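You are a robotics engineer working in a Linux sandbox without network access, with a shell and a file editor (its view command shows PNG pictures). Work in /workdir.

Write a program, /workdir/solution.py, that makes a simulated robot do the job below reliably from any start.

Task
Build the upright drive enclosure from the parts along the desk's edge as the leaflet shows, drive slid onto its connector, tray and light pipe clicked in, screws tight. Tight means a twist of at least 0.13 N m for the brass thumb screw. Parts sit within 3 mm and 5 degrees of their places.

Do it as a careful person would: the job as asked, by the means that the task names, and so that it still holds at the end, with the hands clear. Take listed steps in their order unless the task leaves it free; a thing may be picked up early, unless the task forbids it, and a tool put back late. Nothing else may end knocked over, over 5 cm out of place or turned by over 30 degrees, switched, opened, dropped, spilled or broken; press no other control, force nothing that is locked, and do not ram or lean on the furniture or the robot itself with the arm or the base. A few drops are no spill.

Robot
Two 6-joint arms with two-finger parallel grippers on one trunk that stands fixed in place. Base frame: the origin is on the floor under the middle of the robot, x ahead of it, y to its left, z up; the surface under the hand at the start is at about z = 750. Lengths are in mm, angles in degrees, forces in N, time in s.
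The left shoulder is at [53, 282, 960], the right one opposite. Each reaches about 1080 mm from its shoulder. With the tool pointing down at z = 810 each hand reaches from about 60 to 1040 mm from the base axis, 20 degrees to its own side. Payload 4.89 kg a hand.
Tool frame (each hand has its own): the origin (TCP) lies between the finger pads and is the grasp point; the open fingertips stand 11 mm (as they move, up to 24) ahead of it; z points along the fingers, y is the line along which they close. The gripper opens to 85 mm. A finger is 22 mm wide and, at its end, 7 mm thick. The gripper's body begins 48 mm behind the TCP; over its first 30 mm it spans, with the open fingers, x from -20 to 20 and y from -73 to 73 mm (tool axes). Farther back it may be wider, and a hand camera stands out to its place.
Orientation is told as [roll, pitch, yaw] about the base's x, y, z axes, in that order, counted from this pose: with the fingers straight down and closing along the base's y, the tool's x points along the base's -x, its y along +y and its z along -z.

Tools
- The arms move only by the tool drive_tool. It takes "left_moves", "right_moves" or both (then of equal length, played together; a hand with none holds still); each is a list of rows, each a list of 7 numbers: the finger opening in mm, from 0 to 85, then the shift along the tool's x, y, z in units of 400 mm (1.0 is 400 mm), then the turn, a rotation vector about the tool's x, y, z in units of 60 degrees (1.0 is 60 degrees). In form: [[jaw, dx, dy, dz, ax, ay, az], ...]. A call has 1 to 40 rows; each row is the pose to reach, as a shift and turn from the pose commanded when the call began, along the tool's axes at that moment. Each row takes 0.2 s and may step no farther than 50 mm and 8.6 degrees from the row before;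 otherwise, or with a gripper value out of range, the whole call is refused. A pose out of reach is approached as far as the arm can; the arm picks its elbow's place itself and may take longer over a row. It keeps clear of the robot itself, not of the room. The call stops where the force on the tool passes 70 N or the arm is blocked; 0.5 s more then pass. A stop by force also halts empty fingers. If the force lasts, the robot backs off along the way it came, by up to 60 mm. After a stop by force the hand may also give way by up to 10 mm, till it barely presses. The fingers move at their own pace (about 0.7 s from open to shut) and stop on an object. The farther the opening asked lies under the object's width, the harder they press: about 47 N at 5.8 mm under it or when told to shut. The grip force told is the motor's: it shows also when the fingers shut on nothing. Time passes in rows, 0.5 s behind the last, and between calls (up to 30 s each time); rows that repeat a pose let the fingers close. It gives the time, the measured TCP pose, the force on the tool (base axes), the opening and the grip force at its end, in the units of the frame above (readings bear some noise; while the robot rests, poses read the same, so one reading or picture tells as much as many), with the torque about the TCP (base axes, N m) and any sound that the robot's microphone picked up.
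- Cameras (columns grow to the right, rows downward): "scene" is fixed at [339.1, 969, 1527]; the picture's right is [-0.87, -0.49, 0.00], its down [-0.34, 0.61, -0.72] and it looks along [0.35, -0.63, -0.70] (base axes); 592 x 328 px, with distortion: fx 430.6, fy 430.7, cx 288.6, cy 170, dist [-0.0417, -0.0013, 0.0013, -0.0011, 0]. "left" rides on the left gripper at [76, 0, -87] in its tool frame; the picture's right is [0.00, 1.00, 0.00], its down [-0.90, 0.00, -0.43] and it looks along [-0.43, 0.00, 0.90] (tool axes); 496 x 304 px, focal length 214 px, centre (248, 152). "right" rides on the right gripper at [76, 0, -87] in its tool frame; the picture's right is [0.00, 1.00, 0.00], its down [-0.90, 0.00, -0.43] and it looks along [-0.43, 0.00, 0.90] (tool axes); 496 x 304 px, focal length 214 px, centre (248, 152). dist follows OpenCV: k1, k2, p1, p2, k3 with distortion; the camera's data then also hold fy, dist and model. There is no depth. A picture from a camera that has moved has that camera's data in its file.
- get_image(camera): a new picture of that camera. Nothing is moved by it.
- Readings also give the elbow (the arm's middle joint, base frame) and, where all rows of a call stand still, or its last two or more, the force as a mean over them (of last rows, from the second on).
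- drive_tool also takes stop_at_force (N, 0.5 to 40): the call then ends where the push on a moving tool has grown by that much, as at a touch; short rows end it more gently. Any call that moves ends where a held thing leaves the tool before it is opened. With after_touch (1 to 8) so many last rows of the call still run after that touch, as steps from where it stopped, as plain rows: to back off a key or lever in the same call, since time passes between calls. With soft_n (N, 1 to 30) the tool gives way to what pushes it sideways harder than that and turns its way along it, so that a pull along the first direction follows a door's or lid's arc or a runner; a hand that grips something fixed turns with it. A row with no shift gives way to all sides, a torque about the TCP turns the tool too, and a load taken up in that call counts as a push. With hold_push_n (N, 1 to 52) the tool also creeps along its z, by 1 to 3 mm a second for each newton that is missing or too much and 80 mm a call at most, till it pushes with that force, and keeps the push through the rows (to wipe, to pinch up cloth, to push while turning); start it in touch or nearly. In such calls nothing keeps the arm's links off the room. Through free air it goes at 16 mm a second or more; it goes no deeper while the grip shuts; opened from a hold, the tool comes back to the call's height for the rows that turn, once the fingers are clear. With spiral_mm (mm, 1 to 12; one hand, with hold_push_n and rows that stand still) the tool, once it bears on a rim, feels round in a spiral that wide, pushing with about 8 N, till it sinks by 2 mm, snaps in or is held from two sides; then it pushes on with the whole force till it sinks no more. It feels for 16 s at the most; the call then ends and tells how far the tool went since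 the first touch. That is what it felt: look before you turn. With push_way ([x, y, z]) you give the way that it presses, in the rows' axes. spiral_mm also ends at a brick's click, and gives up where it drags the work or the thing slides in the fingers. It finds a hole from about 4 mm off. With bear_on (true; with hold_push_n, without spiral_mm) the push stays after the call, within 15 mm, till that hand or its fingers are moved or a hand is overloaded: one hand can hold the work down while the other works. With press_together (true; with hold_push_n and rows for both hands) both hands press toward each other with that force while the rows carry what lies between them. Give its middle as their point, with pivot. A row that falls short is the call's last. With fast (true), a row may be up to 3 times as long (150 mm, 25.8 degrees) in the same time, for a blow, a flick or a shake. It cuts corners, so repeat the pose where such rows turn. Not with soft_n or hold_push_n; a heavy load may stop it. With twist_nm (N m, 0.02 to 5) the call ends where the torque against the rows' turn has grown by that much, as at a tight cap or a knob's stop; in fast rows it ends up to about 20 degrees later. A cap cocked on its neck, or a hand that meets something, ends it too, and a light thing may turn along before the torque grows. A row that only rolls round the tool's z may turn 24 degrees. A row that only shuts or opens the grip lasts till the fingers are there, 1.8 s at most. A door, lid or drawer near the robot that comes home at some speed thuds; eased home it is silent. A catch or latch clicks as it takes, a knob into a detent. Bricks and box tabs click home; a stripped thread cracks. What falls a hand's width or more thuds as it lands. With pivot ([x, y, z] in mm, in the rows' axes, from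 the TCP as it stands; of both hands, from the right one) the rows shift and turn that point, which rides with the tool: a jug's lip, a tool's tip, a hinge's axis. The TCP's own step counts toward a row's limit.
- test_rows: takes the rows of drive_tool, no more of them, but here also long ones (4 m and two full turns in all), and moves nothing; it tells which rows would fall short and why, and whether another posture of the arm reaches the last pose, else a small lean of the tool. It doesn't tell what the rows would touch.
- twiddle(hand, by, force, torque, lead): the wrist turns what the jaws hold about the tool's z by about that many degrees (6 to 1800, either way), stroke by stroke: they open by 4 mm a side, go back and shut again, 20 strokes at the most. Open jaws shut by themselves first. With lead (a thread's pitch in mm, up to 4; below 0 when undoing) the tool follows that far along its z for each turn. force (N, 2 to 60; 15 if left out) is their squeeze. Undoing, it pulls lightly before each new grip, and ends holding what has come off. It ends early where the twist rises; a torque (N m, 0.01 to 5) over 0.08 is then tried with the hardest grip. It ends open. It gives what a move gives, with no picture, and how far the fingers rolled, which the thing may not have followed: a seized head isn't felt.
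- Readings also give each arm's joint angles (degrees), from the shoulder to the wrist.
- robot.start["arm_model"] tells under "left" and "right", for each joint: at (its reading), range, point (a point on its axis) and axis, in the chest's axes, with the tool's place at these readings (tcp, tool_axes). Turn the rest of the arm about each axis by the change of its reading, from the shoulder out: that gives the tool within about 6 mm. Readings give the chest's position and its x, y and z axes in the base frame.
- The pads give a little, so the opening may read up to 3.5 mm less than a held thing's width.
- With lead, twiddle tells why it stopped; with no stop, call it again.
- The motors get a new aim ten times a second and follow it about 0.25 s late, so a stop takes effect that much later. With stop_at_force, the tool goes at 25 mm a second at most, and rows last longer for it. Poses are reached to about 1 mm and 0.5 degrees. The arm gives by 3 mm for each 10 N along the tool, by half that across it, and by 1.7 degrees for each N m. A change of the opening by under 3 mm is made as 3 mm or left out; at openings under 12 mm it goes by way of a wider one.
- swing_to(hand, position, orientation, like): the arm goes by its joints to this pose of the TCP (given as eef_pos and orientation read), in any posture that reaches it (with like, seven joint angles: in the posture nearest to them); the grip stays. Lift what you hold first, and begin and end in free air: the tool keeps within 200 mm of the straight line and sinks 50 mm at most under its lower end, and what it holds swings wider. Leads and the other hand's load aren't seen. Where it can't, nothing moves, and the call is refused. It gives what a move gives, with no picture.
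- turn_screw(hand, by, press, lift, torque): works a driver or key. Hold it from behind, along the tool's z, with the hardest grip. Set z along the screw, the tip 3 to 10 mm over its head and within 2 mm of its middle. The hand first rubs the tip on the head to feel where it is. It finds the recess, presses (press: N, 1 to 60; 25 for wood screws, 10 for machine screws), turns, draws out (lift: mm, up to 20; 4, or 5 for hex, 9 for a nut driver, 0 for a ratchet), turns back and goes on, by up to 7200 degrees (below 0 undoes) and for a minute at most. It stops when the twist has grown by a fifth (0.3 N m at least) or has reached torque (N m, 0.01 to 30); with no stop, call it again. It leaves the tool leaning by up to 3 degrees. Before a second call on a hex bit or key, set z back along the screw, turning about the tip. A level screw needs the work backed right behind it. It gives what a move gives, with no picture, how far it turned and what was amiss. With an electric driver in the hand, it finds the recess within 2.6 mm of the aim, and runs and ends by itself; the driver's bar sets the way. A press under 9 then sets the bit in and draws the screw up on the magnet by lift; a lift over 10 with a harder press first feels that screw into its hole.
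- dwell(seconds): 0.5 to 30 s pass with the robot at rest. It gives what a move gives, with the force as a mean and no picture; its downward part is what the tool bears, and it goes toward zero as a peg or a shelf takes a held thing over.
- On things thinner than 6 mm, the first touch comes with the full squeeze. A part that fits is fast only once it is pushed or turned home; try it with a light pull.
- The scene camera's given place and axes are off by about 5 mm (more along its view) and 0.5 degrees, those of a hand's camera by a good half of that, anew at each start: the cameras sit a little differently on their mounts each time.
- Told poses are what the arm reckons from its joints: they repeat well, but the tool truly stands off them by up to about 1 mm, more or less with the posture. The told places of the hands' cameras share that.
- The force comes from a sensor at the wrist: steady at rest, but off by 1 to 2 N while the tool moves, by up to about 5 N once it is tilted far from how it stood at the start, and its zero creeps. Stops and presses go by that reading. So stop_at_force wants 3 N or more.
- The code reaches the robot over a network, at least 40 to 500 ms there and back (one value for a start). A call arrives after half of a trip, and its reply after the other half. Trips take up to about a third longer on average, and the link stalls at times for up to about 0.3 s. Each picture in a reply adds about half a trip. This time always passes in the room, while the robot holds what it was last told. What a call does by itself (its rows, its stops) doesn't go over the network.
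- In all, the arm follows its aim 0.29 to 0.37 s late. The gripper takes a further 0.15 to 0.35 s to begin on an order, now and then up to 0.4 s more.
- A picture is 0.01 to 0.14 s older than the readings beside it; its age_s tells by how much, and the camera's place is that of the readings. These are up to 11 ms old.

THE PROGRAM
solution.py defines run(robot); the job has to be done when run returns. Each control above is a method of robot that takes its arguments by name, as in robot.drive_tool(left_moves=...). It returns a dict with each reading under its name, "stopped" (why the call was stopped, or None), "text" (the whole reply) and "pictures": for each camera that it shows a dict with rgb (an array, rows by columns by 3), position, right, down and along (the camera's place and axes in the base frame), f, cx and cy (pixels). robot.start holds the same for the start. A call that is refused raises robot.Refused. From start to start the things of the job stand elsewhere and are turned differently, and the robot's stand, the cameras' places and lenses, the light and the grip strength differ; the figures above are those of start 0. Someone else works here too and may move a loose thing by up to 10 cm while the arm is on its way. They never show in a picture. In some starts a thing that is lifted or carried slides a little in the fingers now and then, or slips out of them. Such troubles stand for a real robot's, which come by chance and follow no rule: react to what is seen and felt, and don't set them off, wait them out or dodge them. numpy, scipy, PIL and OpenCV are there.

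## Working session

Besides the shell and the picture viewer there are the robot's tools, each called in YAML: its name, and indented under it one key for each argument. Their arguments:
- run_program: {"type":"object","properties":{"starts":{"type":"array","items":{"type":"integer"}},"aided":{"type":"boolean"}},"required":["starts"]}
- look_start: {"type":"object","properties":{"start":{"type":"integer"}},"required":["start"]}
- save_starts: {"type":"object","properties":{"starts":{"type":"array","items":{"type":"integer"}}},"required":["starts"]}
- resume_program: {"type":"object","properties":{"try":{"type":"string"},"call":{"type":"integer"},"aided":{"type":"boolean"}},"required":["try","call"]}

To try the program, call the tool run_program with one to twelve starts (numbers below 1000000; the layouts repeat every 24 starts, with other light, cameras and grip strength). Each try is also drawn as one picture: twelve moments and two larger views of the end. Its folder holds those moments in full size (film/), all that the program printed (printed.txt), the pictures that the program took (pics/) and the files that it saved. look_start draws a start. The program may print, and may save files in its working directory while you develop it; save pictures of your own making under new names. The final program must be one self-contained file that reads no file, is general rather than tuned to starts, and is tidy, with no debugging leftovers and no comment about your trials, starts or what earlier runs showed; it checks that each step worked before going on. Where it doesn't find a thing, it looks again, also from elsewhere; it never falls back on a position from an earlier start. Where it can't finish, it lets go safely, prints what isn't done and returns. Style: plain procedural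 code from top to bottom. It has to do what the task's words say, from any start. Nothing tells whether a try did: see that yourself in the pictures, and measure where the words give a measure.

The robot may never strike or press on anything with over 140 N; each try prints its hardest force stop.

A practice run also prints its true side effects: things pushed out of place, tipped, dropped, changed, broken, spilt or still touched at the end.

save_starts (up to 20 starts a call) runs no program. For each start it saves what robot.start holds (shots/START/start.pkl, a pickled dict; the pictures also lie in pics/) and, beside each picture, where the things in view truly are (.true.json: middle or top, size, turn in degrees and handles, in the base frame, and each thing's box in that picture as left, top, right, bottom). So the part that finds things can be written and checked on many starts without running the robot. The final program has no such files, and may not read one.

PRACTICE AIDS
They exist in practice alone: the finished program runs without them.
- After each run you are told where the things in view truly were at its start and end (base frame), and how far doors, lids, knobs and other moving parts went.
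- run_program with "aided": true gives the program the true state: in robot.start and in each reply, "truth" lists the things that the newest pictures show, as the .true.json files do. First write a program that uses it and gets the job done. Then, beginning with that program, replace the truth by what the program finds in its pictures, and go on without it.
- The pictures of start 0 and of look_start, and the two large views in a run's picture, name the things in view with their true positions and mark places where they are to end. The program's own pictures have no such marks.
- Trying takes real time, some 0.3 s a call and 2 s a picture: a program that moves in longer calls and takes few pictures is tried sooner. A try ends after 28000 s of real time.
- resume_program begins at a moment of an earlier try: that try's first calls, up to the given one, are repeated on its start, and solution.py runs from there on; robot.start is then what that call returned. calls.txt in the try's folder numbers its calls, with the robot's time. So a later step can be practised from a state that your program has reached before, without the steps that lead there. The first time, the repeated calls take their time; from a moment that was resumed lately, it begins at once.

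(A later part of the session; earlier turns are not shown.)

```bash
cd /workdir && cat dev/src/30_fit.py dev/src/35_calibrate.py dev/src/40_find.py
```

```text
# ---------------------------------------------------------------- fitting shapes to pictures

LIGHT = ((np.arange(256) / 64) ** 2.2).astype(np.float32)


def project(view, points):
    """Pixels and depths of points of the base frame."""
    local = carry(inv(view.pose), points)
    return view.f * local[..., :2] / np.maximum(local[..., 2:], 1) + view.centre, local[..., 2]


def colours_at(image, pixels):
    return cv2.remap(image, pixels.astype(np.float32), None, cv2.INTER_CUBIC, borderMode=cv2.BORDER_REPLICATE)


def in_sight(view, points, screens=()):
    """Which points lie within the picture, with neither the fingers nor the screens before them."""
    pixels, depth = project(view, points)
    seen = (depth > 25) & (abs(pixels - view.centre) < view.centre - 3).all(axis=1)
    for body in *view.hand, *screens:
        if seen.any():
            seen[seen] = ~screened(body, view.pose[:3, 3], points[seen], 0.8)
    return seen


def make_view(rgb, hand, mount, width, f, centre):
    """A picture, with the poses of the hand and its camera, and the pixels that the fingers leave clear."""
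    view = SimpleNamespace(rgb=rgb, tool=hand, pose=hand @ mount, f=f, centre=centre, hand=hand_bodies(hand, width)[:1])
    rows, columns = np.mgrid[2:rgb.shape[0]:4, 2:rgb.shape[1]:4]
    rays = np.dstack([columns - centre[0], rows - centre[1], 0 * rows + f]).reshape(-1, 3)
    clear = ~screened(view.hand[0], view.pose[:3, 3], carry(view.pose, rays), 1).reshape(rows.shape)
    view.clear = cv2.resize(clear.astype(np.uint8), rgb.shape[1::-1])
    return view


def visible_edges(bodies, view, screens=()):
    """Points on the edges in sight, the edges' directions, and which of them border a face that is lit from above."""
    eye, edges = view.pose[:3, 3], []
    for shape, pose in bodies:
        points = carry(pose, shape.points)
        facing = (shape.normals * (carry(inv(pose), eye) - shape.points)).sum(axis=2) > 0
        seen = np.where(shape.rounded, facing[0] != facing[1], facing[0] | facing[1])
        for body in bodies:
            seen[seen] = ~screened(body, eye, points[seen], -0.05)
        seen[seen] = in_sight(view, points[seen], screens)
        lit = (facing & (shape.normals @ pose[2, :3] > 0.6)).any(axis=0)
        edges.append((points[seen], shape.along[seen] @ pose[:3, :3].T, lit[seen]))
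    return [np.concatenate(column) for column in zip(*edges)]


def edges_across(view, pixels, tangents, normals, reach):
    """Offsets and weights of the picture's edges that cross the normals within `reach` pixels."""
    offsets = np.arange(-reach - 1.5, reach + 1.6, 0.5)
    lines, image = pixels[:, None] + offsets[:, None] * normals[:, None], LIGHT[view.rgb]
    strips = np.array([colours_at(image, lines + aside * tangents[:, None]) for aside in (-1.2, 0, 1.2)])
    profile = strips.mean(axis=0)
    rise = norm(profile[:, 3:] - profile[:, :-3], axis=2)
    before, here, after = rise[:, :-2], rise[:, 1:-1], rise[:, 2:]
    skew = norm(strips[2] - strips[0], axis=2)[:, 2:-3]
    level = (abs(profile[:, 4:-1] + profile[:, 1:-4]).mean(axis=2) / 2 + 0.03) ** 0.77
    contrast = np.maximum(0, (here - 0.6 * skew) / level - 0.1) * ((here > before) & (here >= after))
    strongest = cv2.dilate(contrast, np.ones((1, 11)))
    weights = contrast / (contrast + 0.2) * np.minimum(1, 2.5 * contrast / (strongest + 1e-6)) ** 2
    places = offsets[2:-3] + 0.25 + 0.25 * ((after - before) / (2 * here - before - after + 1e-9)).clip(-1, 1)
    best = np.argsort(-weights, axis=1)[:, :2 + reach // 3]
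    return np.take_along_axis(places, best, axis=1), np.take_along_axis(weights, best, axis=1)


def edge_cues(view, points, along, lit, frame, reach):
    """For each expected edge point: how a step in the frame moves it, the edges found near it, and its trust."""
    pixels, _ = project(view, points)
    runs = project(view, points + along)[0] - pixels
    tangents = unit(runs)
    normals = tangents[:, ::-1] * (1, -1)
    slopes = [((project(view, carry(frame @ nudge(step) @ inv(frame), points))[0] - pixels) * normals).sum(axis=1)
              for step in 0.01 * np.eye(6)]
    places, weights = edges_across(view, pixels, tangents, normals, reach)
    near = cKDTree(pixels).query(pixels, 12)[1] % len(pixels)
    apart = ((pixels[near] - pixels[:, None]) * normals[:, None]).sum(axis=2)
    rival = ((abs((tangents[near] * tangents[:, None]).sum(axis=2)) > 0.95)
             & (norm(np.cross(points[near] - points[:, None], along[:, None]), axis=2) > 0.8))
    merged = (rival & (abs(apart) < 2) & (lit[near] >= lit[:, None])).any(axis=1)
    trust = np.minimum(1, 1.5 * norm(runs, axis=1)) * np.where(merged, 0.05, np.where(lit, 1, 0.5))
    if reach <= 3:
        claimed = abs(places[..., None] - apart[:, None]) + 1 < abs(places[..., None])
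        weights = weights * ~(claimed & rival[:, None]).any(axis=2)
    return 100 * np.array(slopes).T, places, weights * trust[:, None], trust


def fit(bodies, views, frame, spread, screens=()):
    """Finds the rigid motion, within about `spread` in the frame's axes, that lays the bodies on the pictures' edges.

    Gives the motion and the share of their edges that the pictures bear out.
    """
    spread = np.array(spread, float)
    total, match = np.zeros(6), 0.0
    depth = min(norm(carry(pose, shape.middle) - view.pose[:3, 3]) for view in views for shape, pose in bodies)
    widest = int(np.clip(2.5 * spread[:3].max() * views[0].f / depth + 3, 4, 18))
    for reach, widths in (widest, (2.5, 2, 1.5, 1, 1, 0.7)), (3, (1.2, 0.8, 0.6)), (3, (0.6, 0.5, 0.5)):
        motion = frame @ nudge(total) @ inv(frame)
        edges = [(view, *visible_edges(moved(bodies, motion), view, screens)) for view in views]
        cues = [edge_cues(*seen, motion @ frame, reach) for seen in edges if len(seen[1]) >= 8]
        if not cues:
            return np.eye(4), 0.0
        every = 1 + sum(len(cue[0]) for cue in cues) // (500 if reach > 3 else 2000)
        slopes, places, weights, trust = (np.concatenate(column)[::every] for column in zip(*cues))
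        steps = np.random.default_rng(0).normal(size=(60 if reach > 3 else 1, 6)) * spread
        steps[0] = 0
        for width in widths:
            misses = places - (steps @ slopes.T)[..., None]
            pulls = weights * np.exp(-0.5 * (misses / width) ** 2)
            miss = np.take_along_axis(misses, pulls.argmax(axis=2)[..., None], axis=2)[..., 0]
            pull = pulls.max(axis=2)
            stiffness = (slopes.T * pull[:, None]) @ slopes + np.diag(spread ** -2)
            force = (pull * miss) @ slopes - (total + steps) / spread ** 2
            steps = steps + np.linalg.solve(stiffness, force[..., None])[..., 0]
        matches = pull.sum(axis=1) / (trust.sum() + 2)
        best = np.argmax(matches - 0.003 * (((total + steps) / spread) ** 2).sum(axis=1))
        total, match = step_of(nudge(total) @ nudge(steps[best])), matches[best]
    return frame @ nudge(total) @ inv(frame), match


def score_of(result):
    return result[1]


def hunt(bodies, views, frame, spread, screens):
    """Like `fit`, for motions that are too large for it: tries guesses that are scattered round the best one so far."""
    leader = np.eye(4), 0
    for step in [np.zeros(6), *np.random.default_rng(0).normal(0, 0.75, (50, 6)) * spread]:
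        guess = leader[0] @ frame @ nudge(step) @ inv(frame)
        motion, match = fit(moved(bodies, guess), views, guess @ frame, np.divide(spread, 3), screens)
        oddity = norm(step_of(inv(frame) @ motion @ guess @ frame) / spread) ** 2
        leader = max(leader, (motion @ guess, match - 0.012 * oddity), key=score_of)
    return leader


def mount_from_fingers(views, mount, offsets):
    """The camera's pose on its hand, shifted until the bright sides of the open fingers are where they are seen."""
    sides = make_shape(*both_sides(box((7, 11.4), (43.75, 49), (-26.5, 7.3))), spacing=1)
    from_hand = [SimpleNamespace(**{**vars(view), 'pose': mount, 'hand': []}) for view in views]
    guesses = [shift(*offset) for offset in itertools.product(offsets, repeat=3)]
    fits = [(*fit([(sides, guess)], from_hand, guess, (2, 2, 2, 0.001, 0.001, 0.001)), guess) for guess in guesses]
    motion, _, guess = max(fits, key=score_of)
    return inv(motion @ guess) @ mount


def mount_from_parallax(views, mount):
    """The camera's pose on its hand, turned about the fingers until the rays to features seen twice meet."""
    sift = cv2.SIFT_create(1200, contrastThreshold=0.012, enable_precise_upscale=True)
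    features, pairs = [], []
    for view in views:
        keys, codes = sift.detectAndCompute(cv2.cvtColor(view.rgb, cv2.COLOR_RGB2GRAY), cv2.erode(view.clear, disc(6)))
        rays = np.array([[*(key.pt - view.centre) / view.f, 1] for key in keys])
        ways = rays @ view.pose[:3, :3].T
        spots = view.pose[:3, 3] + ways * (DESK - view.pose[2, 3]) / ways[:, 2:]
        features.append(SimpleNamespace(tool=view.tool, rays=rays, codes=codes, spots=spots))
    for a, b in itertools.combinations(features, 2):
        near = norm(a.spots[:, None] - b.spots, axis=2) < 40
        pairs += [(a.rays[match.queryIdx], b.rays[match.trainIdx], inv(a.tool) @ b.tool)
                  for match in cv2.BFMatcher().match(a.codes, b.codes, near.astype(np.uint8)) if match.distance < 230]
    first, second, between = (np.array(column) for column in zip(*pairs))

    def turned(angles):
        return shift(9, 0, -10) @ turn(*angles) @ shift(-9, 0, 10) @ mount

    def misses(angles):
        relative = inv(turned(angles)) @ between @ turned(angles)
        essential = np.cross(relative[:, :3, 3:], relative[:, :3, :3], axis=1)
        line_a, line_b = np.einsum('nij,nj->ni', essential, second), np.einsum('nij,ni->nj', essential, first)
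        return views[0].f * (first * line_a).sum(axis=1) / norm(np.c_[line_a[:, :2], line_b[:, :2]], axis=1)

    guess = min(itertools.product(np.arange(-0.9, 1, 0.3), repeat=3), key=lambda angles: np.minimum(abs(misses(angles)), 1).sum())
    return turned(guess + least_squares(lambda more: misses(guess + more), np.zeros(3), loss='cauchy', f_scale=0.3).x)


def calibrate(views):
    rough = mount_from_fingers(views[:4], CAMERA, (-5, 0, 5))
    return mount_from_fingers(views, mount_from_parallax(views, rough), (0,))


# ---------------------------------------------------------------- finding things in pictures

UPRIGHT, FLANKS, ENDS = np.eye(4), (turn(x=90), turn(x=-90)), (turn(y=90), turn(y=-90))
# The ways in which a part can lie on the desk, and how readily each is believed.
RESTS = {'tray': [(UPRIGHT, 1), (turn(x=91.8), 1), (turn(x=-91.8), 1)],
         'pad': [(UPRIGHT, 1), (turn(y=90), 0.6)],
         'board': [(UPRIGHT, 1), *((rest, 0.6) for rest in (FLANKS[0], ENDS[0], turn(x=16) @ ENDS[1]))],
         'drive': [(UPRIGHT, 1), *((rest, 0.6) for rest in FLANKS)],
         'wedge': [(UPRIGHT, 1), (turn(y=90), 0.6), (turn(x=90), 0.6)],
         'rail': [(UPRIGHT, 1), (turn(x=90), 1), (turn(y=90), 0.7), (turn(x=180), 0.6)],
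         'sleeve': [(UPRIGHT, 1), *((rest, 0.6) for rest in FLANKS + ENDS)],
         'screw': [(UPRIGHT, 1), (turn(y=90), 1), (turn(y=180), 0.6)],
         'pipe': [(turn(y=90), 1), (turn(y=180), 0.6)]}
TILTING = 'stand', 'tray', 'board', 'sleeve'
# Spots that tell a part's ends apart, the way they face, the mix of colours in which they stand out, and the levels
# between which that is left open.
TELLTALES = {'stand': (ARROWS['stand'].mean(axis=0, keepdims=True), (0, 0, 1), (1, -1, 0), (20, 50)),
             'sleeve': (ARROWS['sleeve'].mean(axis=0, keepdims=True), (0, 0, 1), (1, -1, 0), (20, 50)),
             'drive': (box(70, (-13, -13), (45, 80)), (0, -1, 0), (1, 1, 1), (325, 400)),
             'board': (box((-6.5, -6.5), 20, (64, 84)), (-1, 0, 0), (-1, 2, -1), (16, 26))}


def rests_of(kind):
    return RESTS.get(kind, [(UPRIGHT, 1)])


def likeness(rgb, colour):
    """How much pixels look like the colour in any usual light. Grey stands for white and bare metal too."""
    levels = np.log(np.float32(rgb) + 15)
    level = levels @ np.full(3, 1 / 3, np.float32)
    tint = np.einsum('...i,...i', levels, levels) - 3 * level ** 2
    if not np.ptp(colour):
        return np.minimum(1, np.exp(2.2 * (level - 5.3))) * np.exp(-tint / 0.03)
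    wanted = np.log(colour + 15)
    wanted -= wanted.mean()
    along = levels @ unit(wanted)
    return (along / norm(wanted)).clip(0, 1) ** 2 * np.exp((along ** 2 - tint) / (0.02 + 0.06 * along ** 2))


def grain(image):
    """For each pixel: how clearly an edge runs through it, as a vector at twice the edge's angle."""
    rises = cv2.Sobel(image, -1, 1, 0) + 1j * cv2.Sobel(image, -1, 0, 1)
    doubled = (np.atleast_3d(rises) ** 2).sum(axis=2)
    return np.dstack([doubled.real, doubled.imag]) / (abs(doubled)[..., None] + 0.2)


def plan_view(views, colour, area, height, cell, screens=()):
    """For each cell of a level area: how far the views agree that it has the colour, or else on the grain there.

    Screens that are higher or of a like colour are left out.
    """
    plane = np.array([[0, cell, area[0][0]], [cell, 0, area[0][1]], [0, 0, height], [0, 0, 1]])
    size = (np.subtract(area[1], area[0])[::-1] / cell).astype(int)
    solids = [carry(pose, solid) for shape, pose in screens for solid in shape.solids
              if colour is None or carry(pose, solid)[:, 2].max() > height or norm(shape.colour - colour) < 70]
    total = 0
    for view in views:
        clear = view.clear.copy()
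        for corners in solids:
            pixels, depth = project(view, corners)
            if depth.max() > 25:
                cv2.fillConvexPoly(clear, cv2.convexHull(pixels.round().astype(np.int32)), 0)
        clear = cv2.erode(clear, None).astype(np.float32)
        lens = np.array([[view.f, 0, view.centre[0], 0], [0, view.f, view.centre[1], 0], [0, 0, 1, 0]])
        warp = functools.partial(cv2.warpPerspective, M=lens @ inv(view.pose) @ plane, dsize=size,
                                 flags=cv2.INTER_LINEAR | cv2.WARP_INVERSE_MAP)
        if colour is None:
            clear = cv2.erode(warp(clear), disc(2))[..., None]
            total += np.dstack([grain(warp(np.log(np.float32(view.rgb) + 15))) * clear, clear])
        else:
            total += warp(np.dstack([likeness(view.rgb, colour) * clear, clear]))
    total += 0.05 * cv2.GaussianBlur(total, None, 20 / cell)
    return total[..., :-1] / (total[..., -1:] + 1e-4)


def disc(radius):
    return cv2.getStructuringElement(cv2.MORPH_ELLIPSE, (2 * radius + 1,) * 2)


def resting(kind, rest, x=0, y=0, yaw=0, floor=DESK):
    """The pose of a part that lies in that way, with its middle over (x, y)."""
    middle, foot = carry(rest, SHAPES[kind].middle), carry(rest, SHAPES[kind].corners)[:, 2].min()
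    return shift(x, y, floor) @ turn(z=yaw) @ shift(-middle[0], -middle[1], -foot) @ rest


def is_dark(kind, pose):
    return kind == 'drive' or kind == 'board' and abs(pose[2, 2]) < 0.5


def outlines(kind, rest, views, area, screens, floor):
    """The poses at which the outline of the part's top fits best, with their scores.

    A top is sought as a patch of its colour; a dark one by its edges, with only a trace of that colour.
    """
    shape, pose, dark = SHAPES[kind], resting(kind, rest, floor=floor), is_dark(kind, rest)
    cell = 1.5 if shape.radius < 20 else 2 + shape.radius // 100
    top = DESK + 5 if kind == 'leaflet' else carry(pose, shape.solids[0] if dark else shape.corners)[:, 2].max()
    half = int((norm(carry(pose, shape.corners)[:, :2], axis=1).max()) / cell) + 8
    grid = np.mgrid[-half:half + 1, -half:half + 1, 0:7].transpose(1, 2, 3, 0) * (cell, cell, -1.8) + (0, 0, top - 1)
    inside = (distance(shape, carry(inv(pose), grid.reshape(-1, 3))) < cell / 8).reshape(grid.shape[:3]).any(axis=2)
    inside = inside.astype(np.float32)
    around, padded = cv2.dilate(inside, disc(7)) - cv2.dilate(inside, disc(1)), cv2.dilate(inside, disc(3))
    template = np.dstack([padded / padded.sum() if dark else inside / inside.sum() - 1.25 * around / around.sum(), inside])
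    layers = [layer for colour in [shape.colour] + [None] * int(dark) for layer in cv2.split(
        plan_view(views, colour, np.add(area, [[-half * cell], [half * cell]]), top - 1, cell, screens))]
    scores, yaws = np.zeros((2, *layers[0][half:-half, half:-half].shape))
    period = next(90 * turns for turns in (1, 2, 4) if abs(np.rot90(inside, turns) - inside).sum() < 0.02 * inside.sum())
    for yaw in np.arange(0, period, min(15, 150 / half)):
        patch, outline = cv2.split(cv2.warpAffine(template, cv2.getRotationMatrix2D((half, half), yaw, 1), inside.shape))
        kernels = [patch, *cv2.split(grain(outline) / norm(grain(outline), axis=2).sum())]
        score, *edges = (cv2.filter2D(layer, -1, kernel)[half:-half, half:-half] for layer, kernel in zip(layers, kernels))
        if dark:
            score = (score / 0.06).clip(0, 1) * sum(edges)
        yaws[score > scores] = yaw
        scores = np.maximum(scores, score)
    peaks = np.argwhere((scores == cv2.dilate(scores, np.ones((15, 15)))) & (scores > 0.05))
    peaks = sorted(map(tuple, peaks), key=lambda peak: -scores[peak])[:4]
    return [(scores[peak], resting(kind, rest, *(area[0] + cell * np.array(peak)), yaws[peak] + flip, floor))
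            for peak in peaks for flip in (0, 180)[:1 + dark]]


def right_way_round(kind, pose, views):
    """The pose, or the same turned end for end, whichever shows the part's telltale."""
    def contrast(candidate):
        spots, facing, mix, levels = TELLTALES[kind]
        spots, facing, seen = carry(candidate, spots), candidate[:3, :3] @ facing, []
        for view in views:
            open_to_view = in_sight(view, spots) & (unit(view.pose[:3, 3] - spots) @ facing > 0.2)
            seen += list(colours_at(view.rgb, project(view, spots)[0][None])[0, open_to_view] @ mix)
        return np.mean(seen) if seen else levels[candidate is pose]

    flipped = pose @ turn(z=180)
    if kind == 'leaflet':
        return pose if pose[0, 1] > 0 else flipped
    return flipped if kind in TELLTALES and contrast(flipped) > contrast(pose) else pose


def refined(kind, pose, views, screens, aside=1.5, up=1, tilt=0.1):
    """The pose fitted to the views, and how well it fits. It may be off by about that much to begin with."""
    shape = SHAPES[kind]
    spread = aside, aside, up, tilt, tilt, aside * (0.3 + 70 / norm(np.ptp(carry(pose, shape.corners), axis=0)[:2]))
    motion, match = fit([(shape, pose)], views, shift(*carry(pose, shape.middle)), spread, screens)
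    return motion @ pose, match


def desk_front(views):
    """Where, all along the desk and from every side, the floor gives way to its darker top."""
    grid = np.mgrid[480:780:3, -400:401:20, DESK:DESK + 1].transpose(1, 2, 3, 0)[:, :, 0]
    drops, counts = 0, 1
    for view in views:
        seen = in_sight(view, grid.reshape(-1, 3)).reshape(grid.shape[:2])
        levels = np.log(colours_at(view.rgb, project(view, grid)[0]).mean(axis=2) + 30)
        drops += (levels[:-4] - levels[4:]) * (seen[:-4] & seen[4:])
        counts += seen[:-4] & seen[4:]
    return grid[np.median(drops / counts, axis=1).argmax() + 2, 0, 0]


def misses_at(kind, pose, mirages):
    return sum(norm(carry(pose, SHAPES[kind].middle) - mirage) < 25 for mirage in mirages)


def find(kind, views, area, screens, floors=(DESK,), mirages=()):
    """The likeliest pose of such a part within the area, and its score.

    It may lie on any of the floors, most likely the first, and is less likely where it has been sought in vain.
    """
    leader = None, 0
    for floor, (rest, odds) in itertools.product(floors, rests_of(kind)):
        for score, pose in outlines(kind, rest, views, area, screens, floor):
            score *= odds * 0.8 ** (floor != floors[0]) * 0.4 ** misses_at(kind, pose, mirages)
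            if score > leader[1]:
                tilt = 0.1 + (kind in TILTING)
                pose, _ = refined(kind, shift(z=2) @ right_way_round(kind, pose, views), views, screens, 3, 4, tilt / 3)
                pose, match = refined(kind, right_way_round(kind, pose, views), views, screens, 2, 1.5, tilt)
                leader = max(leader, (pose, score * match), key=score_of)
    return leader
```

```bash
cd /workdir && cat dev/src/50_arm.py
```

```text
# ---------------------------------------------------------------- what is known, and moving the arms

class Setback(Exception):
    """A step did not go as planned."""


state = SimpleNamespace()
SHOULDER = np.array([60, 420, 960])
JOINT_RANGES = np.array([(-165, 165), (-90, 108), (10, 160), (-60, 268), (20, 160), (-171, 171)])


def tool(side):
    roll, pitch, yaw = state.reading[side + '_orientation']
    return shift(*state.reading[side + '_eef_pos']) @ turn(z=yaw) @ turn(y=pitch) @ turn(x=roll) @ DOWN


def opening(side):
    return state.reading[side + '_gripper_width']


def force(side):
    return np.array(state.reading[side + '_force'])


def gripping(side):
    return state.jaws[side] == 0 and opening(side) > 0.8


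def other(side):
    return 'right' if side == 'left' else 'left'


def held(side):
    return next((thing for thing in state.things if thing.hand == side), None)


def body(thing):
    return SHAPES[thing.kind], thing.pose


def note(reading):
    """Takes in a reply of the robot; held things have moved with their hands."""
    state.reading = reading
    state.clicked |= any(sound in reading['text'].partition('heard')[2] for sound in ('snap', 'click'))
    for thing in state.things:
        if thing.hand:
            thing.pose = tool(thing.hand) @ thing.in_hand
    return reading


def mirrored(side, pose):
    mirror = np.diag([1, SIDES[side], 1, 1])
    return mirror @ pose @ mirror


def links(side, angles):
    """Poses of the forearm, the two wrist housings and the tool."""
    forearm = shift(*SHOULDER) @ turn(z=-angles[0]) @ turn(y=angles[1]) @ shift(z=425) @ turn(y=angles[2])
    inner = forearm @ shift(y=-134, z=392) @ turn(y=-angles[3])
    outer = inner @ shift(100) @ turn(x=angles[4] - 90)
    hand = outer @ turn(z=angles[5]) @ DOWN @ shift(z=242)
    return [mirrored(side, pose) for pose in (forearm, inner @ turn(y=90), outer, hand)]


def leeway(angles):
    return np.minimum(angles - JOINT_RANGES[:, 0], JOINT_RANGES[:, 1] - angles)


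def joints(side, pose, spare=0):
    """The joint angles that put the tool at the pose, or None where a joint has less than that to spare."""
    pose = mirrored(side, pose)
    x, y, z = pose[:3, 3] - 242 * pose[:3, 2] - SHOULDER
    out = np.sqrt(max(0, x * x + y * y - 134 ** 2))
    pan = np.arctan2(-134, out) - np.arctan2(y, x)
    axes = turn(z=np.degrees(pan)) @ pose @ DOWN
    pitch, roll, spin = np.arctan2(axes[0, 2], axes[2, 2]), np.arccos(axes[1, 2].clip(-1, 1)), np.arctan2(*axes[1, :2])
    out, z = out - 100 * np.cos(pitch), z + 100 * np.sin(pitch)
    elbow = np.arccos(np.clip((out * out + z * z - 425 ** 2 - 392 ** 2) / (2 * 425 * 392), -1, 1))
    lift = np.arctan2(out, z) - np.arctan2(392 * np.sin(elbow), 425 + 392 * np.cos(elbow))
    angles = np.degrees([pan, lift, elbow, lift + elbow - pitch, roll, spin])
    return angles if leeway(angles).min() > spare else None


def arm_bodies(side, pose, width):
    return [*hand_bodies(pose, width), *zip((FOREARM, WRIST, WRIST), links(side, joints(side, pose, -np.inf)))]


def lowest(bodies):
    return min(carry(pose, shape.corners)[:, 2].min() for shape, pose in bodies)


def on_desk(*but):
    """The bodies of all things that no hand holds, but for the given ones."""
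    return [body(thing) for thing in state.things if not thing.hand and not any(thing is each for each in but)]


def arm_gap(side, pose, width, obstacles):
    """The room that the arm has at the pose. All but the fingers stay above the height of desk clutter."""
    jaws, *rest = arm_bodies(side, pose, width)
    room = min(lowest(rest) - DESK - 25, 12 * (lowest([jaws]) - DESK + 1.5))
    return room if room < 0 else min(room, gap([jaws], obstacles), gap(rest, obstacles, 15) - 3)


def drive(side, poses, **options):
    """Moves the tool through the poses. Gives the reason if it was stopped."""
    reason = None
    for first in range(0, len(poses), 40):
        origin = inv(tool(side))
        rows = [[float(state.jaws[side]), *(step_of(origin @ pose) / np.repeat((400, 60), 3)).tolist()]
                for pose in poses[first:first + 40]]
        if reason := note(state.robot.drive_tool(**{side + '_moves': rows}, **options))['stopped']:
            break
    if reason and 'left the tool' in reason:
        raise Setback(f'something has slipped from the {side} hand')
    return reason


def straight(start, goal, stride):
    step = step_of(inv(start) @ goal)
    count = int(max(norm(step[:3]) / stride, norm(step[3:]) / 7)) + 1
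    return [start @ nudge(step * (row + 1) / count) for row in range(count)]


def in_strides(poses, stride):
    return [pose for start, goal in zip(poses, poses[1:]) for pose in straight(start, goal, stride)]


def move(side, goal, stride=10, **options):
    if joints(side, goal) is None:
        raise Setback(f'the {side} arm is at the end of its reach')
    return drive(side, straight(tool(side), goal, stride), **options)


def feel(side, goal, stride=2.5):
    """Moves slowly toward the goal. Tells whether something was touched on the way."""
    return move(side, goal, stride, stop_at_force=6)


def press(side, push, way=(0, 0, -1), poses=None, **options):
    way = tool(side)[:3, :3].T @ way
    drive(side, poses or [tool(side)] * 8, hold_push_n=push, push_way=way.tolist(), **options)


def set_jaws(side, width):
    state.jaws[side] = width
    drive(side, [tool(side)] * 4)


def settle(side, goal, point, finest):
    """Brings a point that rides with the tool, told as it lies at the goal, as near to its place as the arm can."""
    free = force(side)
    for tolerance in finest + np.array([0, 0, 0, 0.05, 0.05, 0.1, 0.15, 0.25, 0.4]):
        if norm(force(side) - free) > 7:
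            return
        error = point - carry(tool(side) @ inv(goal), point)
        if norm(turn_of(inv(tool(side)) @ goal)) > 1.5 * tolerance:
            move(side, goal, 5)
        elif norm(error * (1, 1, 0.4)) > tolerance:
            move(side, shift(*error) @ tool(side), 5)


def toward_shoulder(side, point):
    return unit((SHOULDER * (1, SIDES[side], 1) - point) * (1, 1, 0))


def raised(side, pose, height):
    """Poses from this one up to the height, drawn toward the shoulder as far as the reach demands."""
    poses = [pose]
    for z in np.linspace(pose[2, 3], height, max(1, int(np.ceil((height - pose[2, 3]) / 25)) + 1))[1:]:
        pulled = (shift(*pull * toward_shoulder(side, pose[:3, 3])) @ shift(z=z - poses[-1][2, 3]) @ poses[-1]
                  for pull in range(0, 36, 5))
        poses += itertools.islice((pose for pose in pulled if joints(side, pose) is not None), 1)
        if poses[-1][2, 3] < z - 1:
            break
    return poses


def swing(side, start, goal):
    """Poses along which the joints turn evenly."""
    first, last = joints(side, start, -np.inf), joints(side, goal)
    count = int(norm((last - first) / (2, 2, 3.5, 5, 6, 6.5)) + 1)
    share = np.linspace(0, 1, count + 2)[1:-1]
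    return in_strides([start, *(links(side, first + (last - first) * part)[-1] for part in share), goal], 40)


def rest_pose(side):
    return shift(450, 470 * SIDES[side], 1080) @ DOWN


def sagging(poses, clear):
    """The way, lowered along its course for as long as that leaves it clear with some height to spare."""
    heights = []
    for pose in poses:
        drop = next(drop for drop in itertools.count(0, 15) if not clear(shift(z=-drop - 30) @ pose))
        heights.append(pose[2, 3] - drop)
    way = poses[:1]
    for index, pose in enumerate(poses[1:-1]):
        pose = shift(z=min(0, max(heights[index:index + 3]) - pose[2, 3])) @ pose
        if norm(step_of(inv(way[-1]) @ pose)) > 15:
            way.append(pose)
    return way + poses[-1:]


def route(side, goal, obstacles):
    """A way to the goal on which the arm and its load touch nothing, or None.

    An empty hand makes long ways high above the parts; a load is carried no higher than it has to be.
    """
    start, load = tool(side), held(side)

    def cargo(pose):
        return [(SHAPES[load.kind], pose @ load.in_hand)] if load else []

    def room(pose, width):
        return min(arm_gap(side, pose, width, obstacles), gap(cargo(pose), obstacles))

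    def above(pose, level):
        return pose[2, 3] + DESK + level - lowest(cargo(pose) + hand_bodies(pose, 0))

    def clear(poses, width, needed):
        return all(room(pose, width) >= needed for pose in poses)

    before, after = opening(side), opening(side) if load else state.jaws[side]
    leaving, arriving = min(8, room(start, before) - 1), min(8, room(goal, after) - 1)
    far = norm((goal - start)[:2, 3]) > 130
    levels = (170, 230, 290, 145, 100, 55) if far and not load else (55, 100, 145, 170, 230, 290)
    for needed, level in itertools.product((11, 5, min(2, leaving, arriving)), levels):
        up, down = raised(side, start, above(start, level)), raised(side, goal, above(goal, level))
        across = swing(side, up[-1], down[-1])
        if (all(above(pose, 42) < pose[2, 3] for pose in across) and clear(across, max(before, after), needed)
                and clear(up, before, min(needed, leaving)) and clear(down, after, min(needed, arriving))):
            if not load:
                return up, across + down[::-1]
            return [], sagging(up + across + down[::-1], lambda pose: (
                above(pose, 25) < pose[2, 3] and joints(side, pose) is not None and clear([pose], before, 11)))
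    return None


def travel(side, goal, width=None):
    """Goes to the goal through free air and sets the jaws on the way. The other arm rests unless it holds something."""
    idle = other(side)
    if not gripping(idle) and not np.allclose(goal, rest_pose(side)):
        rest(idle)
    before, after = state.jaws[side], state.jaws[side] if width is None else width
    state.jaws[side] = after
    obstacles = on_desk() + arm_bodies(idle, tool(idle), opening(idle))
    legs = joints(side, goal) is not None and route(side, goal, obstacles)
    state.jaws[side] = before
    if not legs:
        raise Setback(f'the {side} arm has no free way')
    for state.jaws[side], poses in zip((before, after), legs) if after > before else [(after, sum(legs, []))]:
        if drive(side, in_strides(poses, 16) if held(side) else poses):
            raise Setback(f'the {side} arm was stopped on its way')


def rest(side):
    if norm((tool(side) - rest_pose(side))[:3, 3]) > 10:
        travel(side, rest_pose(side), None if held(side) else 85)


def look(side):
    """Takes a picture with the hand's camera."""
    picture = state.robot.get_image(camera=side)['pictures'][side]
    hand = tool(side)
    axes = Rotation.from_matrix(np.array([picture[axis] for axis in ('right', 'down', 'along')]).T)
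    hand[:3, :3] = axes.as_matrix() @ CAMERA[:3, :3].T
    state.lens = {'f': picture['f'], 'centre': np.array([picture['cx'], picture['cy']]) - 0.5}
    return make_view(np.asarray(picture['rgb'], np.uint8), hand, state.mounts[side], opening(side), **state.lens)
```

```bash
cd /workdir && cat dev/src/60_plan.py
```

```text
# ---------------------------------------------------------------- the steps, and the ways to grip

def make_step(kind, base, seat, entry, drop=0):
    """A part's seat on an earlier part, how far above it the part is lined up, and from how high it is let drop."""
    return SimpleNamespace(kind=kind, base=base, seat=seat, entry=entry, drop=drop)


STEPS = [make_step('stand', None, UPRIGHT, 20),
         make_step('tray', 'stand', shift(z=11), 14),
         *(make_step('pad', 'tray', shift(x, 0, 4), 28, 18) for x in (POCKETS[0] + 0.3, POCKETS[2] - 0.3, POCKETS[1])),
         make_step('board', 'tray', shift(71.7, 0, 8), 27),
         make_step('drive', 'tray', shift(-19, 0, 14), 118),
         make_step('wedge', 'tray', shift(-88.8, 0, 8), 123, 31),
         make_step('rail', 'drive', shift(-5.75, 6.6, 101.6), 10),
         make_step('sleeve', 'tray', shift(z=8), 124),
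         *(make_step('screw', 'sleeve', shift(x, 0, 120), 17) for x in SCREW_HOLES),
         make_step('pipe', 'sleeve', shift(PIPE_HOLE, 0, 120), 20, 7.5)]
ORDER = [step.kind for step in STEPS]
DRIVE_TRAVEL = 9.5
SLACK, APPROACH, LIFT = 12, 45, 35


def pinches(points, width, depth, leans, faces=(UPRIGHT,), symmetry=360, fits=True):
    """Grips of either hand round the points, the handiest first.

    The fingertips reach `depth` beyond the point. A face turns z toward the hand and y along the jaws, and the hand
    leans about y. The part looks the same after each turn by `symmetry`. `fits` marks grips that can seat it.
    """
    grips = []
    for (rank, point), face, lean, flip, side in itertools.product(enumerate(points), faces, leans, (0, 180), SIDES):
        sine, cosine = abs(np.sin(np.radians(lean))), np.cos(np.radians(lean))
        edge = min(11, depth / (2 * sine + 1e-9))
        offset = shift(np.sign(lean) * (edge - 11), 0, (depth - edge * sine) / cosine - fingertip(width))
        grips.append(SimpleNamespace(side=side, pose=shift(*point) @ face @ turn(y=-lean) @ DOWN @ offset @ turn(z=flip),
                                     width=width, symmetry=symmetry, fits=fits, spot=None,
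                                     cost=abs(lean) / 12 + (rank + 1) // 2))
    return sorted(grips, key=cost_of)


def cost_of(choice):
    return choice.cost


def fan(most, stride):
    return range(-most, most + 1, stride)


CROSSED = [turn(x=way) @ turn(z=way) for way in (90, -90)]
LENGTHWISE = [turn(y=90) @ turn(z=90)]
GRIPS = {
    'stand': pinches([(np.mean(PEGS), 0, 14)], np.ptp(PEGS) + 9, 3.5, fan(30, 10), [turn(z=90)]),
    'tray': pinches([(8, 0, 18), (-8, 0, 18), (-24, 0, 18)], 34.4, 7, fan(16, 8))
    + pinches([(96, 0, 108)], 34, 14, fan(45, 15), [turn(z=90)], fits=False)
    + pinches([(96, 0, 108)], 34, 14, (-20, -33), CROSSED, fits=False)
    + pinches([(10, 0, 13.3)], 26.7, 8, fan(30, 15), FLANKS, fits=False),
    'pad': pinches([(0, 0, 8)], 24, 2, fan(16, 8), symmetry=90)
    + pinches([(0, 0, 6)], 24, 4.5, fan(45, 15), symmetry=90, fits=False)
    + pinches([(5.5, 0, 6)], 24, 4.5, (-35, -55), symmetry=90, fits=False),
    'board': pinches([(-6, 0, 88)], 30, 8, fan(30, 10))
    + pinches([(0, 0, 84)], 30, 4.5, fan(45, 45), ENDS)
    + pinches([(0, 0, 84)], 13, 9, (0, -45), CROSSED, fits=False),
    'drive': pinches([(0, 0, 86), (-25, 0, 86), (25, 0, 86)], 26, 15, fan(30, 10)),
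    'wedge': pinches([(0, 0, 98)], 24, 7, fan(45, 15), symmetry=180)
    + pinches([(0, 0, 94)], 24, 3.5, (0, 45), ENDS[:1], symmetry=180)
    + pinches([(0, 0, 94)], 10.9, 8, (0, -45), CROSSED[:1], symmetry=180, fits=False),
    'rail': pinches([(0, 0, 6.5), (30, 0, 6.5)], 12, 3.5, fan(45, 15), symmetry=180)
    + pinches([(52, 0, 6.5), (0, 0, 11)], 12, 3.5, [0], symmetry=180, fits=False)
    + pinches([(30, 0, 5)], 10, 4, (0, -45), FLANKS, symmetry=180, fits=False)
    + pinches([(30, 0, 5)], 12, 3.5, (0, -45), [turn(x=180)], symmetry=180, fits=False),
    'sleeve': pinches([(0, 0, 110), (-40, 0, 110), (40, 0, 110)], 40.5, 12, fan(40, 10))
    + pinches([(-75, 0, 106), (75, 0, 106)], 40.5, 16, fan(40, 20), fits=False)
    + pinches([(111.7, 0, 119)], 2, 15.7, [-55], FLANKS, symmetry=180, fits=False),
    'screw': pinches([(0, 0, 7)], 19.3, 5, [0], symmetry=30)
    + pinches([(0, 0, 7)], 19.3, 7, (15, 30), symmetry=30, fits=False)
    + pinches([(0, 0, 7)], 19.3, 8, (0, 35, 55), ENDS[:1], symmetry=30, fits=False)
    + pinches([(0, 0, -5)], 19.3, 8.3, (-35, -55), ENDS[:1], symmetry=30, fits=False)
    + pinches([(0, 0, 0.5)], 23, 6, [0], LENGTHWISE, symmetry=30, fits=False),
    'pipe': pinches([(0, 0, 9.5)], 13, 5.3, (35, 45, 55), ENDS[:1], symmetry=30)
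    + pinches([(0, 0, 5)], 13, 5.3, fan(25, 25), ENDS[:1], symmetry=30, fits=False)
    + pinches([(0, 0, -12)], 6, 5.2, (-35, -55), ENDS[:1], symmetry=30, fits=False)
    + pinches([(0, 0, -2)], 26, 4.5, [0], LENGTHWISE, symmetry=30, fits=False),
    'rail holder': pinches([(0, 0, 6), (35, 0, 6), (66, 0, 6)], 24, 4, fan(30, 15), symmetry=180),
    'parts holder': pinches([(0, 0, 12), (30, 0, 12)], 50, 9, fan(30, 15), symmetry=180),
    'drive holder': pinches([(0, 0, 12), (30, 0, 12)], 60, 9, fan(30, 15), symmetry=180),
}
GRIPS = {kind: [grip for grip in grips if gap(hand_bodies(grip.pose, grip.width + SLACK), [(SHAPES[kind], UPRIGHT)]) > 0.9]
         for kind, grips in GRIPS.items()}
PUSH_GRIPS = pinches([(-48, 0, 84)], 26, 20, fan(10, 10))
POST_GRIPS = pinches([(100, 0, 118)], 33.5, 11, (0, -10, -20, -30, -45))
POKES = pinches([(0, 0, 0)], 0, 0, (0, 10, 20, 32, 45), symmetry=30)
NUDGES = pinches([(0, 0, 6)], 0, 6, fan(24, 8))


def part(kind):
    return next(thing for thing in state.things if thing.kind == kind)


def placed(step):
    return next((thing for thing in state.things if thing.step is step), None)


def joined(thing):
    """The things that move as one with this thing."""
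    return [each for each in state.things if each is thing or (thing.step and each.step)]


def loose(*kinds):
    """The things of these kinds, or else all parts, that are not built in yet."""
    return [thing for thing in state.things if thing.kind in (kinds or ORDER) and not thing.step]


def seat_of(step):
    """Where the step's part belongs in the base frame."""
    if not step.base:
        return state.site
    below = next(each for each in STEPS if each.kind == step.base)
    return (part(step.base).pose if placed(below) else seat_of(below)) @ step.seat


# ---------------------------------------------------------------- planning

CELL, CORNER, CELLS = 4, np.array([500, -700]), (125, 275)
FRINGE = make_shape(box((-300, 0), 2000, (-9, -5)), box((315, 600), 2000, (-9, -5)), box(1200, (-900, -680), (-9, -5)),
                    spacing=500)


def effort(grip, at, rise, obstacles):
    """How awkward it is for the hand to come to that pose and to rise from it; infinite where it cannot."""
    poses = at, at @ shift(z=-APPROACH), shift(z=rise) @ at
    strain, room = 0, np.inf
    for pose in poses[::-1]:
        angles = joints(grip.side, pose, state.spare) if pose[2, 2] < 0.1 else None
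        if angles is None:
            return np.inf
        strain = max(strain, (25 / leeway(angles)).sum())
    for pose in poses:
        room = min(room, arm_gap(grip.side, pose, grip.width and grip.width + SLACK, obstacles))
        if room < 0.4:
            return np.inf
    return strain + 12 / (room + 1) + sum(6 * (norm(step_of(inv(at) @ failed)) < 7) for failed in state.shunned)


def holds(grips, pose, obstacles, rise=LIFT):
    """Those of the grips that a hand can have on a part at the pose, each with the tool's pose there and its cost."""
    for grip in grips:
        ways = [pose @ turn(z=yaw) @ grip.pose for yaw in range(0, 360, grip.symmetry)]
        efforts = [effort(grip, at, rise, obstacles) for at in ways]
        if min(efforts) < np.inf:
            yield SimpleNamespace(**{**vars(grip), 'cost': grip.cost + min(efforts), 'at': ways[np.argmin(efforts)]})


def best(choices):
    return min(choices, key=cost_of, default=None)


def push_holds(drive_pose, tray_pose, obstacles):
    """Pairs of holds with which one hand pushes the drive while the other steadies the tray."""
    for pusher in holds(PUSH_GRIPS, drive_pose, obstacles, 0):
        arm = arm_bodies(pusher.side, shift(*DRIVE_TRAVEL * tray_pose[:3, 0]) @ pusher.at, 40)
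        for helper in holds([grip for grip in POST_GRIPS if grip.side != pusher.side], tray_pose, obstacles + arm, 0):
            if arm_gap(helper.side, helper.at, 45, arm) > 11:
                yield SimpleNamespace(pusher=pusher, helper=helper, cost=pusher.cost + helper.cost)


def seat_holds(grips, step, obstacles):
    """Those of the grips with which the step can be done."""
    pose, leaflet = shift(z=step.drop) @ seat_of(step), [body(part('leaflet'))]
    for hold in holds((grip for grip in grips if grip.fits), pose, obstacles, step.entry - step.drop + 8):
        if step.kind == 'drive' and not any(push_holds(pose, pose @ inv(step.seat), leaflet)):
            return
        if step.kind == 'screw' and gap([(PALM, hold.at @ turn(z=roll)) for roll in range(0, 360, 30)], leaflet) < 10:
            continue
        yield hold


def footprint(bodies, corner, cells):
    image = np.zeros(cells, np.uint8)
    for shape, pose in bodies:
        for solid in shape.solids:
            outline = ((carry(pose, solid)[:, :2] - corner)[:, ::-1] / CELL).round().astype(np.int32)
            cv2.fillConvexPoly(image, cv2.convexHull(outline), 1)
    return image


def clearances(bodies, others):
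    """For each cell of the desk: how far the bodies, shifted there from the origin, stay from the others."""
    room = CELL * cv2.distanceTransform(1 - footprint(others, CORNER, CELLS), cv2.DIST_L2, 5).clip(0, 100)
    return cv2.erode(room, footprint(bodies, -35 * CELL, (71, 71)))


def cheapest_cells(costs, block):
    """The cost and place of the cheapest cell in each block of the desk that has one."""
    for first in itertools.product(*(range(0, count, block) for count in CELLS)):
        patch = costs[first[0]:first[0] + block, first[1]:first[1] + block]
        if patch.min() < np.inf:
            yield patch.min(), *CORNER + CELL * np.add(first, np.unravel_index(patch.argmin(), patch.shape))


def distances_from(point):
    return norm(CORNER + CELL * np.indices(CELLS).transpose(1, 2, 0) - point[:2], axis=2)


def envelope(site):
    """The room that the finished enclosure takes up."""
    return [(SHAPES['stand'], site), (SHAPES['sleeve'], site @ shift(z=18))]


def free_spots(thing, obstacles):
    """Poses in which the thing can be put down for a while, the handiest first. Holders only shift a little."""
    shape, spots = SHAPES[thing.kind], []
    others, remoteness = [*obstacles, (FRINGE, shift(state.front))], distances_from((state.front + 80, 0)) / 100
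    rests = [(turn(z=yaw) @ rest, odds) for rest, odds in rests_of(thing.kind)
             for yaw in range(0, GRIPS[thing.kind][0].symmetry if abs(rest[2, 2]) > 0.9 else 360, 30)]
    if 'holder' in thing.kind:
        rests = [(turn(*turn_of(thing.pose)), 1)]
        remoteness = np.where(distances_from(state.homes[thing.kind]) < 32, 0, np.inf)
    for rest, odds in rests:
        pose = resting(thing.kind, rest)
        room, top = clearances([(shape, pose)], others), carry(pose, shape.corners)[:, 2].max() - DESK
        costs = np.where(room > 9, remoteness + (150 + 3 * top) / room.clip(1, 60 + top / 2) + 20 / odds - 10, np.inf)
        spots += [SimpleNamespace(cost=cost, pose=shift(x, y) @ pose) for cost, x, y in sorted(cheapest_cells(costs, 25))[:12]]
    return sorted(spots, key=cost_of)


def relay(thing, starts, ends, obstacles, reserved):
    """A hold that brings the thing to a spot from which it is nearer to being gripped in one of the `ends`."""
    obstacles = obstacles + envelope(state.site) * (thing.kind != 'stand')
    spots = [spot for spot in free_spots(thing, obstacles) if gap([(SHAPES[thing.kind], spot.pose)], reserved) > 10]
    for _ in range(3):
        useful, options = [], []
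        for spot in spots:
            if len(options) < 8 and any(holds(ends, spot.pose, obstacles)):
                useful.append(spot.pose)
                if hold := best(holds(starts, spot.pose, obstacles)):
                    hold.spot = spot.pose
                    hold.cost += spot.cost + best(holds(ends, spot.pose, obstacles)).cost
                    options.append(hold)
        if options:
            return best(options)
        ends = [grip for grip in GRIPS[thing.kind] if any(any(holds([grip], pose, obstacles)) for pose in useful)]
    return None


def plan(thing, step=None, reserved=()):
    """The next move toward the step: a thing and a hold on it, which has a spot unless it seats the thing.

    Without a step, the thing is to leave the reserved room. Where neighbours are in the hand's way, the move takes
    one of them away instead. Gives None where there is no such move.
    """
    grips, shape = GRIPS[thing.kind], SHAPES[thing.kind]
    places = [body(thing)] + ([(shape, seat_of(step))] if step else [])
    neighbours = sorted((each for each in loose(*GRIPS) if each is not thing), key=lambda each: gap(
        [body(each)], places, 150) - carry(each.pose, SHAPES[each.kind].middle)[2] + 25 * ('holder' in each.kind))
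    for count in range(6):
        obstacles = on_desk(thing, *neighbours[:count])
        on_top = [body(each) for each in neighbours[count:] if 'holder' not in each.kind]
        starts = list(holds(grips, thing.pose, obstacles)) if gap([(shape, shift(z=8) @ thing.pose)], on_top) > -1 else []
        hold = step and best(seat_holds(starts, step, obstacles))
        if starts and not hold:
            ends = seat_holds(grips, step, obstacles) if step else (grip for grip in grips if grip.fits)
            hold = relay(thing, starts, list(ends), obstacles, reserved)
        if hold and not count:
            return thing, hold
        if hold and len(reserved) < 40:
            hands = [hand_bodies(at @ shift(z=-back), hold.width + SLACK)
                     for at in (hold.at, best(holds([hold], thing.pose, obstacles)).at) for back in (0, APPROACH)]
            return plan(neighbours[count - 1], None, sum(hands, [*reserved, (shape, hold.at @ inv(hold.pose))]))
    return None


def crown(thing):
    """The spot on top of the thing's bulk, as a pose."""
    bulk = carry(thing.pose, SHAPES[thing.kind].solids[0])
    return shift(*bulk.mean(axis=0)[:2], bulk[:, 2].max())


def plan_drag(thing):
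    """The last resort for a thing that cannot be gripped: shut fingertips that slide it to where there is more room."""
    obstacles, middle, options = on_desk(thing), middle_of(thing)[:2], []
    room = clearances(moved([body(thing)], shift(*-middle)), [*obstacles, (FRINGE, shift(state.front))])
    tightest = gap([body(thing)], obstacles, 2) - 1
    for heading, length in itertools.product(range(0, 360, 20), (35, 70, 105, 140)):
        path = straight(UPRIGHT, shift(*length * turn(z=heading)[:3, 0]), 10)
        spacious = room[tuple(((middle + path[-1][:2, 3] - CORNER) // CELL).astype(int).clip(0, np.subtract(CELLS, 1)))]
        if spacious > 10 and all(gap(moved([body(thing)], way), obstacles) > tightest for way in path):
            options.append(SimpleNamespace(path=path, cost=length / 20 - spacious - gap(
                moved([body(thing)], path[-1] @ shift(z=60)), obstacles, 130)))
    for option, hold in itertools.product(sorted(options, key=cost_of), sorted(holds(POKES, crown(thing), obstacles), key=cost_of)):
        if all(effort(hold, way @ hold.at, LIFT, obstacles) < np.inf for way in option.path):
            vars(hold).update(pose=inv(crown(thing)) @ hold.at, symmetry=360, spot=option.path[-1] @ thing.pose, cost=400)
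            return thing, hold
    thing.doubted = True
    raise miss(thing, 'offers no hold')


def in_the_way():
    """The loose parts that lie on the building site, or that the enclosure would put out of the hands' reach."""
    taken, fixed = envelope(state.site), on_desk(*loose())
    return [thing for thing in loose() if thing.kind != 'stand' and (
        gap([body(thing)], taken[:1 if thing.kind == 'tray' else 2]) < 5
        or thing.kind != 'tray' and gap([body(thing)], taken, 110) < 110
        and not any(holds(GRIPS[thing.kind], thing.pose, taken + fixed)) and any(holds(GRIPS[thing.kind], thing.pose, fixed)))]


def next_move(step):
    """Clears the site first; of like parts, it takes the one that is seated most easily."""
    def toil(thing):
        hold = best(seat_holds(holds(GRIPS[thing.kind], thing.pose, on_desk(thing)), step, on_desk(thing)))
        return hold.cost if hold else 100 + norm((thing.pose - seat_of(step))[:3, 3])

    if step.kind in ('stand', 'tray') and (things := in_the_way()):
        return plan(things[0]) or plan_drag(things[0])
    thing = min(loose(step.kind), key=toil)
    return plan(thing, step) or plan_drag(thing)


def rehearse():
    """Plays the whole job through in thought. Gives how much work it is; infinite where it gets stuck."""
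    real, total, steps = state.things, 0, list(STEPS)
    state.things = [SimpleNamespace(**vars(thing)) for thing in real]
    with contextlib.suppress(Setback):
        while steps and total < 500:
            thing, hold = next_move(steps[0])
            pose = seat_of(steps[0]) if hold.spot is None else hold.spot
            total += (hold.cost / 4 + 3 + SHAPES[thing.kind].radius / 25) * (pose is not thing.pose)
            thing.pose, thing.step = pose, steps.pop(0) if hold.spot is None else None
    state.things = real
    return np.inf if steps else total


def site_cost(starts):
    """Roughly how much work it is to build at the site; infinite where a step cannot be done there."""
    if (gap(envelope(state.site), on_desk(*loose())) < 4
            or not all(any(seat_holds(GRIPS[step.kind], step, [])) for step in reversed(STEPS))):
        return np.inf
    cleared = in_the_way()
    total = sum(3 + SHAPES[thing.kind].radius / 25 for thing in cleared) + max(0, state.front + 100 - state.site[0, 3]) / 12
    gone = []
    for step in STEPS:
        thing = next(each for each in loose(step.kind) if not any(each is one for one in gone))
        gone.append(thing)
        obstacles = on_desk(*gone, *cleared) + [(SHAPES['tray'], seat_of(STEPS[1]))] * (len(gone) > 2)
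        direct = best(itertools.islice(seat_holds(starts[id(thing)], step, obstacles), 3))
        hold = direct or best(itertools.islice(seat_holds(GRIPS[step.kind], step, obstacles), 3))
        if not hold:
            return np.inf
        total += hold.cost / 4 + (0 if direct else 4 + SHAPES[thing.kind].radius / 25)
    return total


def roomiest(x, y, yaw):
    """Of the sites right round this one, the one that keeps farthest from the holders and the leaflet."""
    sites = [shift(x + dx, y + dy, DESK) @ turn(z=yaw) for dx, dy in itertools.product((0, -2, 2), repeat=2)]
    return max(sites, key=lambda site: gap(envelope(site), on_desk(*loose()), 8))


def choose_site():
    """Picks the place for the stand at which both arms can do all steps with the least shifting of other parts."""
    stand, state.spare = part('stand'), 11
    fixed = [*on_desk(*loose()), (FRINGE, shift(state.front + 6))]
    stretch = sum((distances_from(SHOULDER * (1, sign, 1)) - 860).clip(0) / 12 for sign in SIDES.values())
    sites = []
    for yaw in range(0, 180, 10):
        taken = envelope(turn(z=yaw))
        room = clearances(taken, fixed)
        costs = np.where((room > 3) & (stretch < 11), stretch + abs(yaw - 90) / 30 + 2 * (room < 7), np.inf)
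        for thing in loose():
            if thing is not stand:
                costs += (3 + SHAPES[thing.kind].radius / 25) * (clearances(taken, [body(thing)]) < 9)
        sites += [(*cell, yaw + flip) for cell in cheapest_cells(costs, 8) for flip in (0, 180)]
    starts = {id(thing): sorted(holds(GRIPS[thing.kind], thing.pose, on_desk(thing, *loose(*ORDER[:ORDER.index(thing.kind) + 1]))),
                                key=cost_of) for thing in loose()}
    options = []
    for state.site in itertools.chain([stand.pose], (roomiest(x, y, yaw) for _, x, y, yaw in sorted(sites))):
        if (cost := site_cost(starts)) < np.inf:
            options.append(SimpleNamespace(site=state.site, cost=cost - 4 * (state.site is stand.pose)))
        if len(options) == 16:
            break
    if not options:
        raise Setback('there is no room to build')
    state.spare, rehearsed = 8, []
    for state.site in (option.site for option in sorted(options, key=cost_of) if len(rehearsed) < 3):
        if (cost := rehearse()) < np.inf:
            rehearsed.append(SimpleNamespace(site=state.site, cost=cost))
    state.site = best(rehearsed or options).site
```

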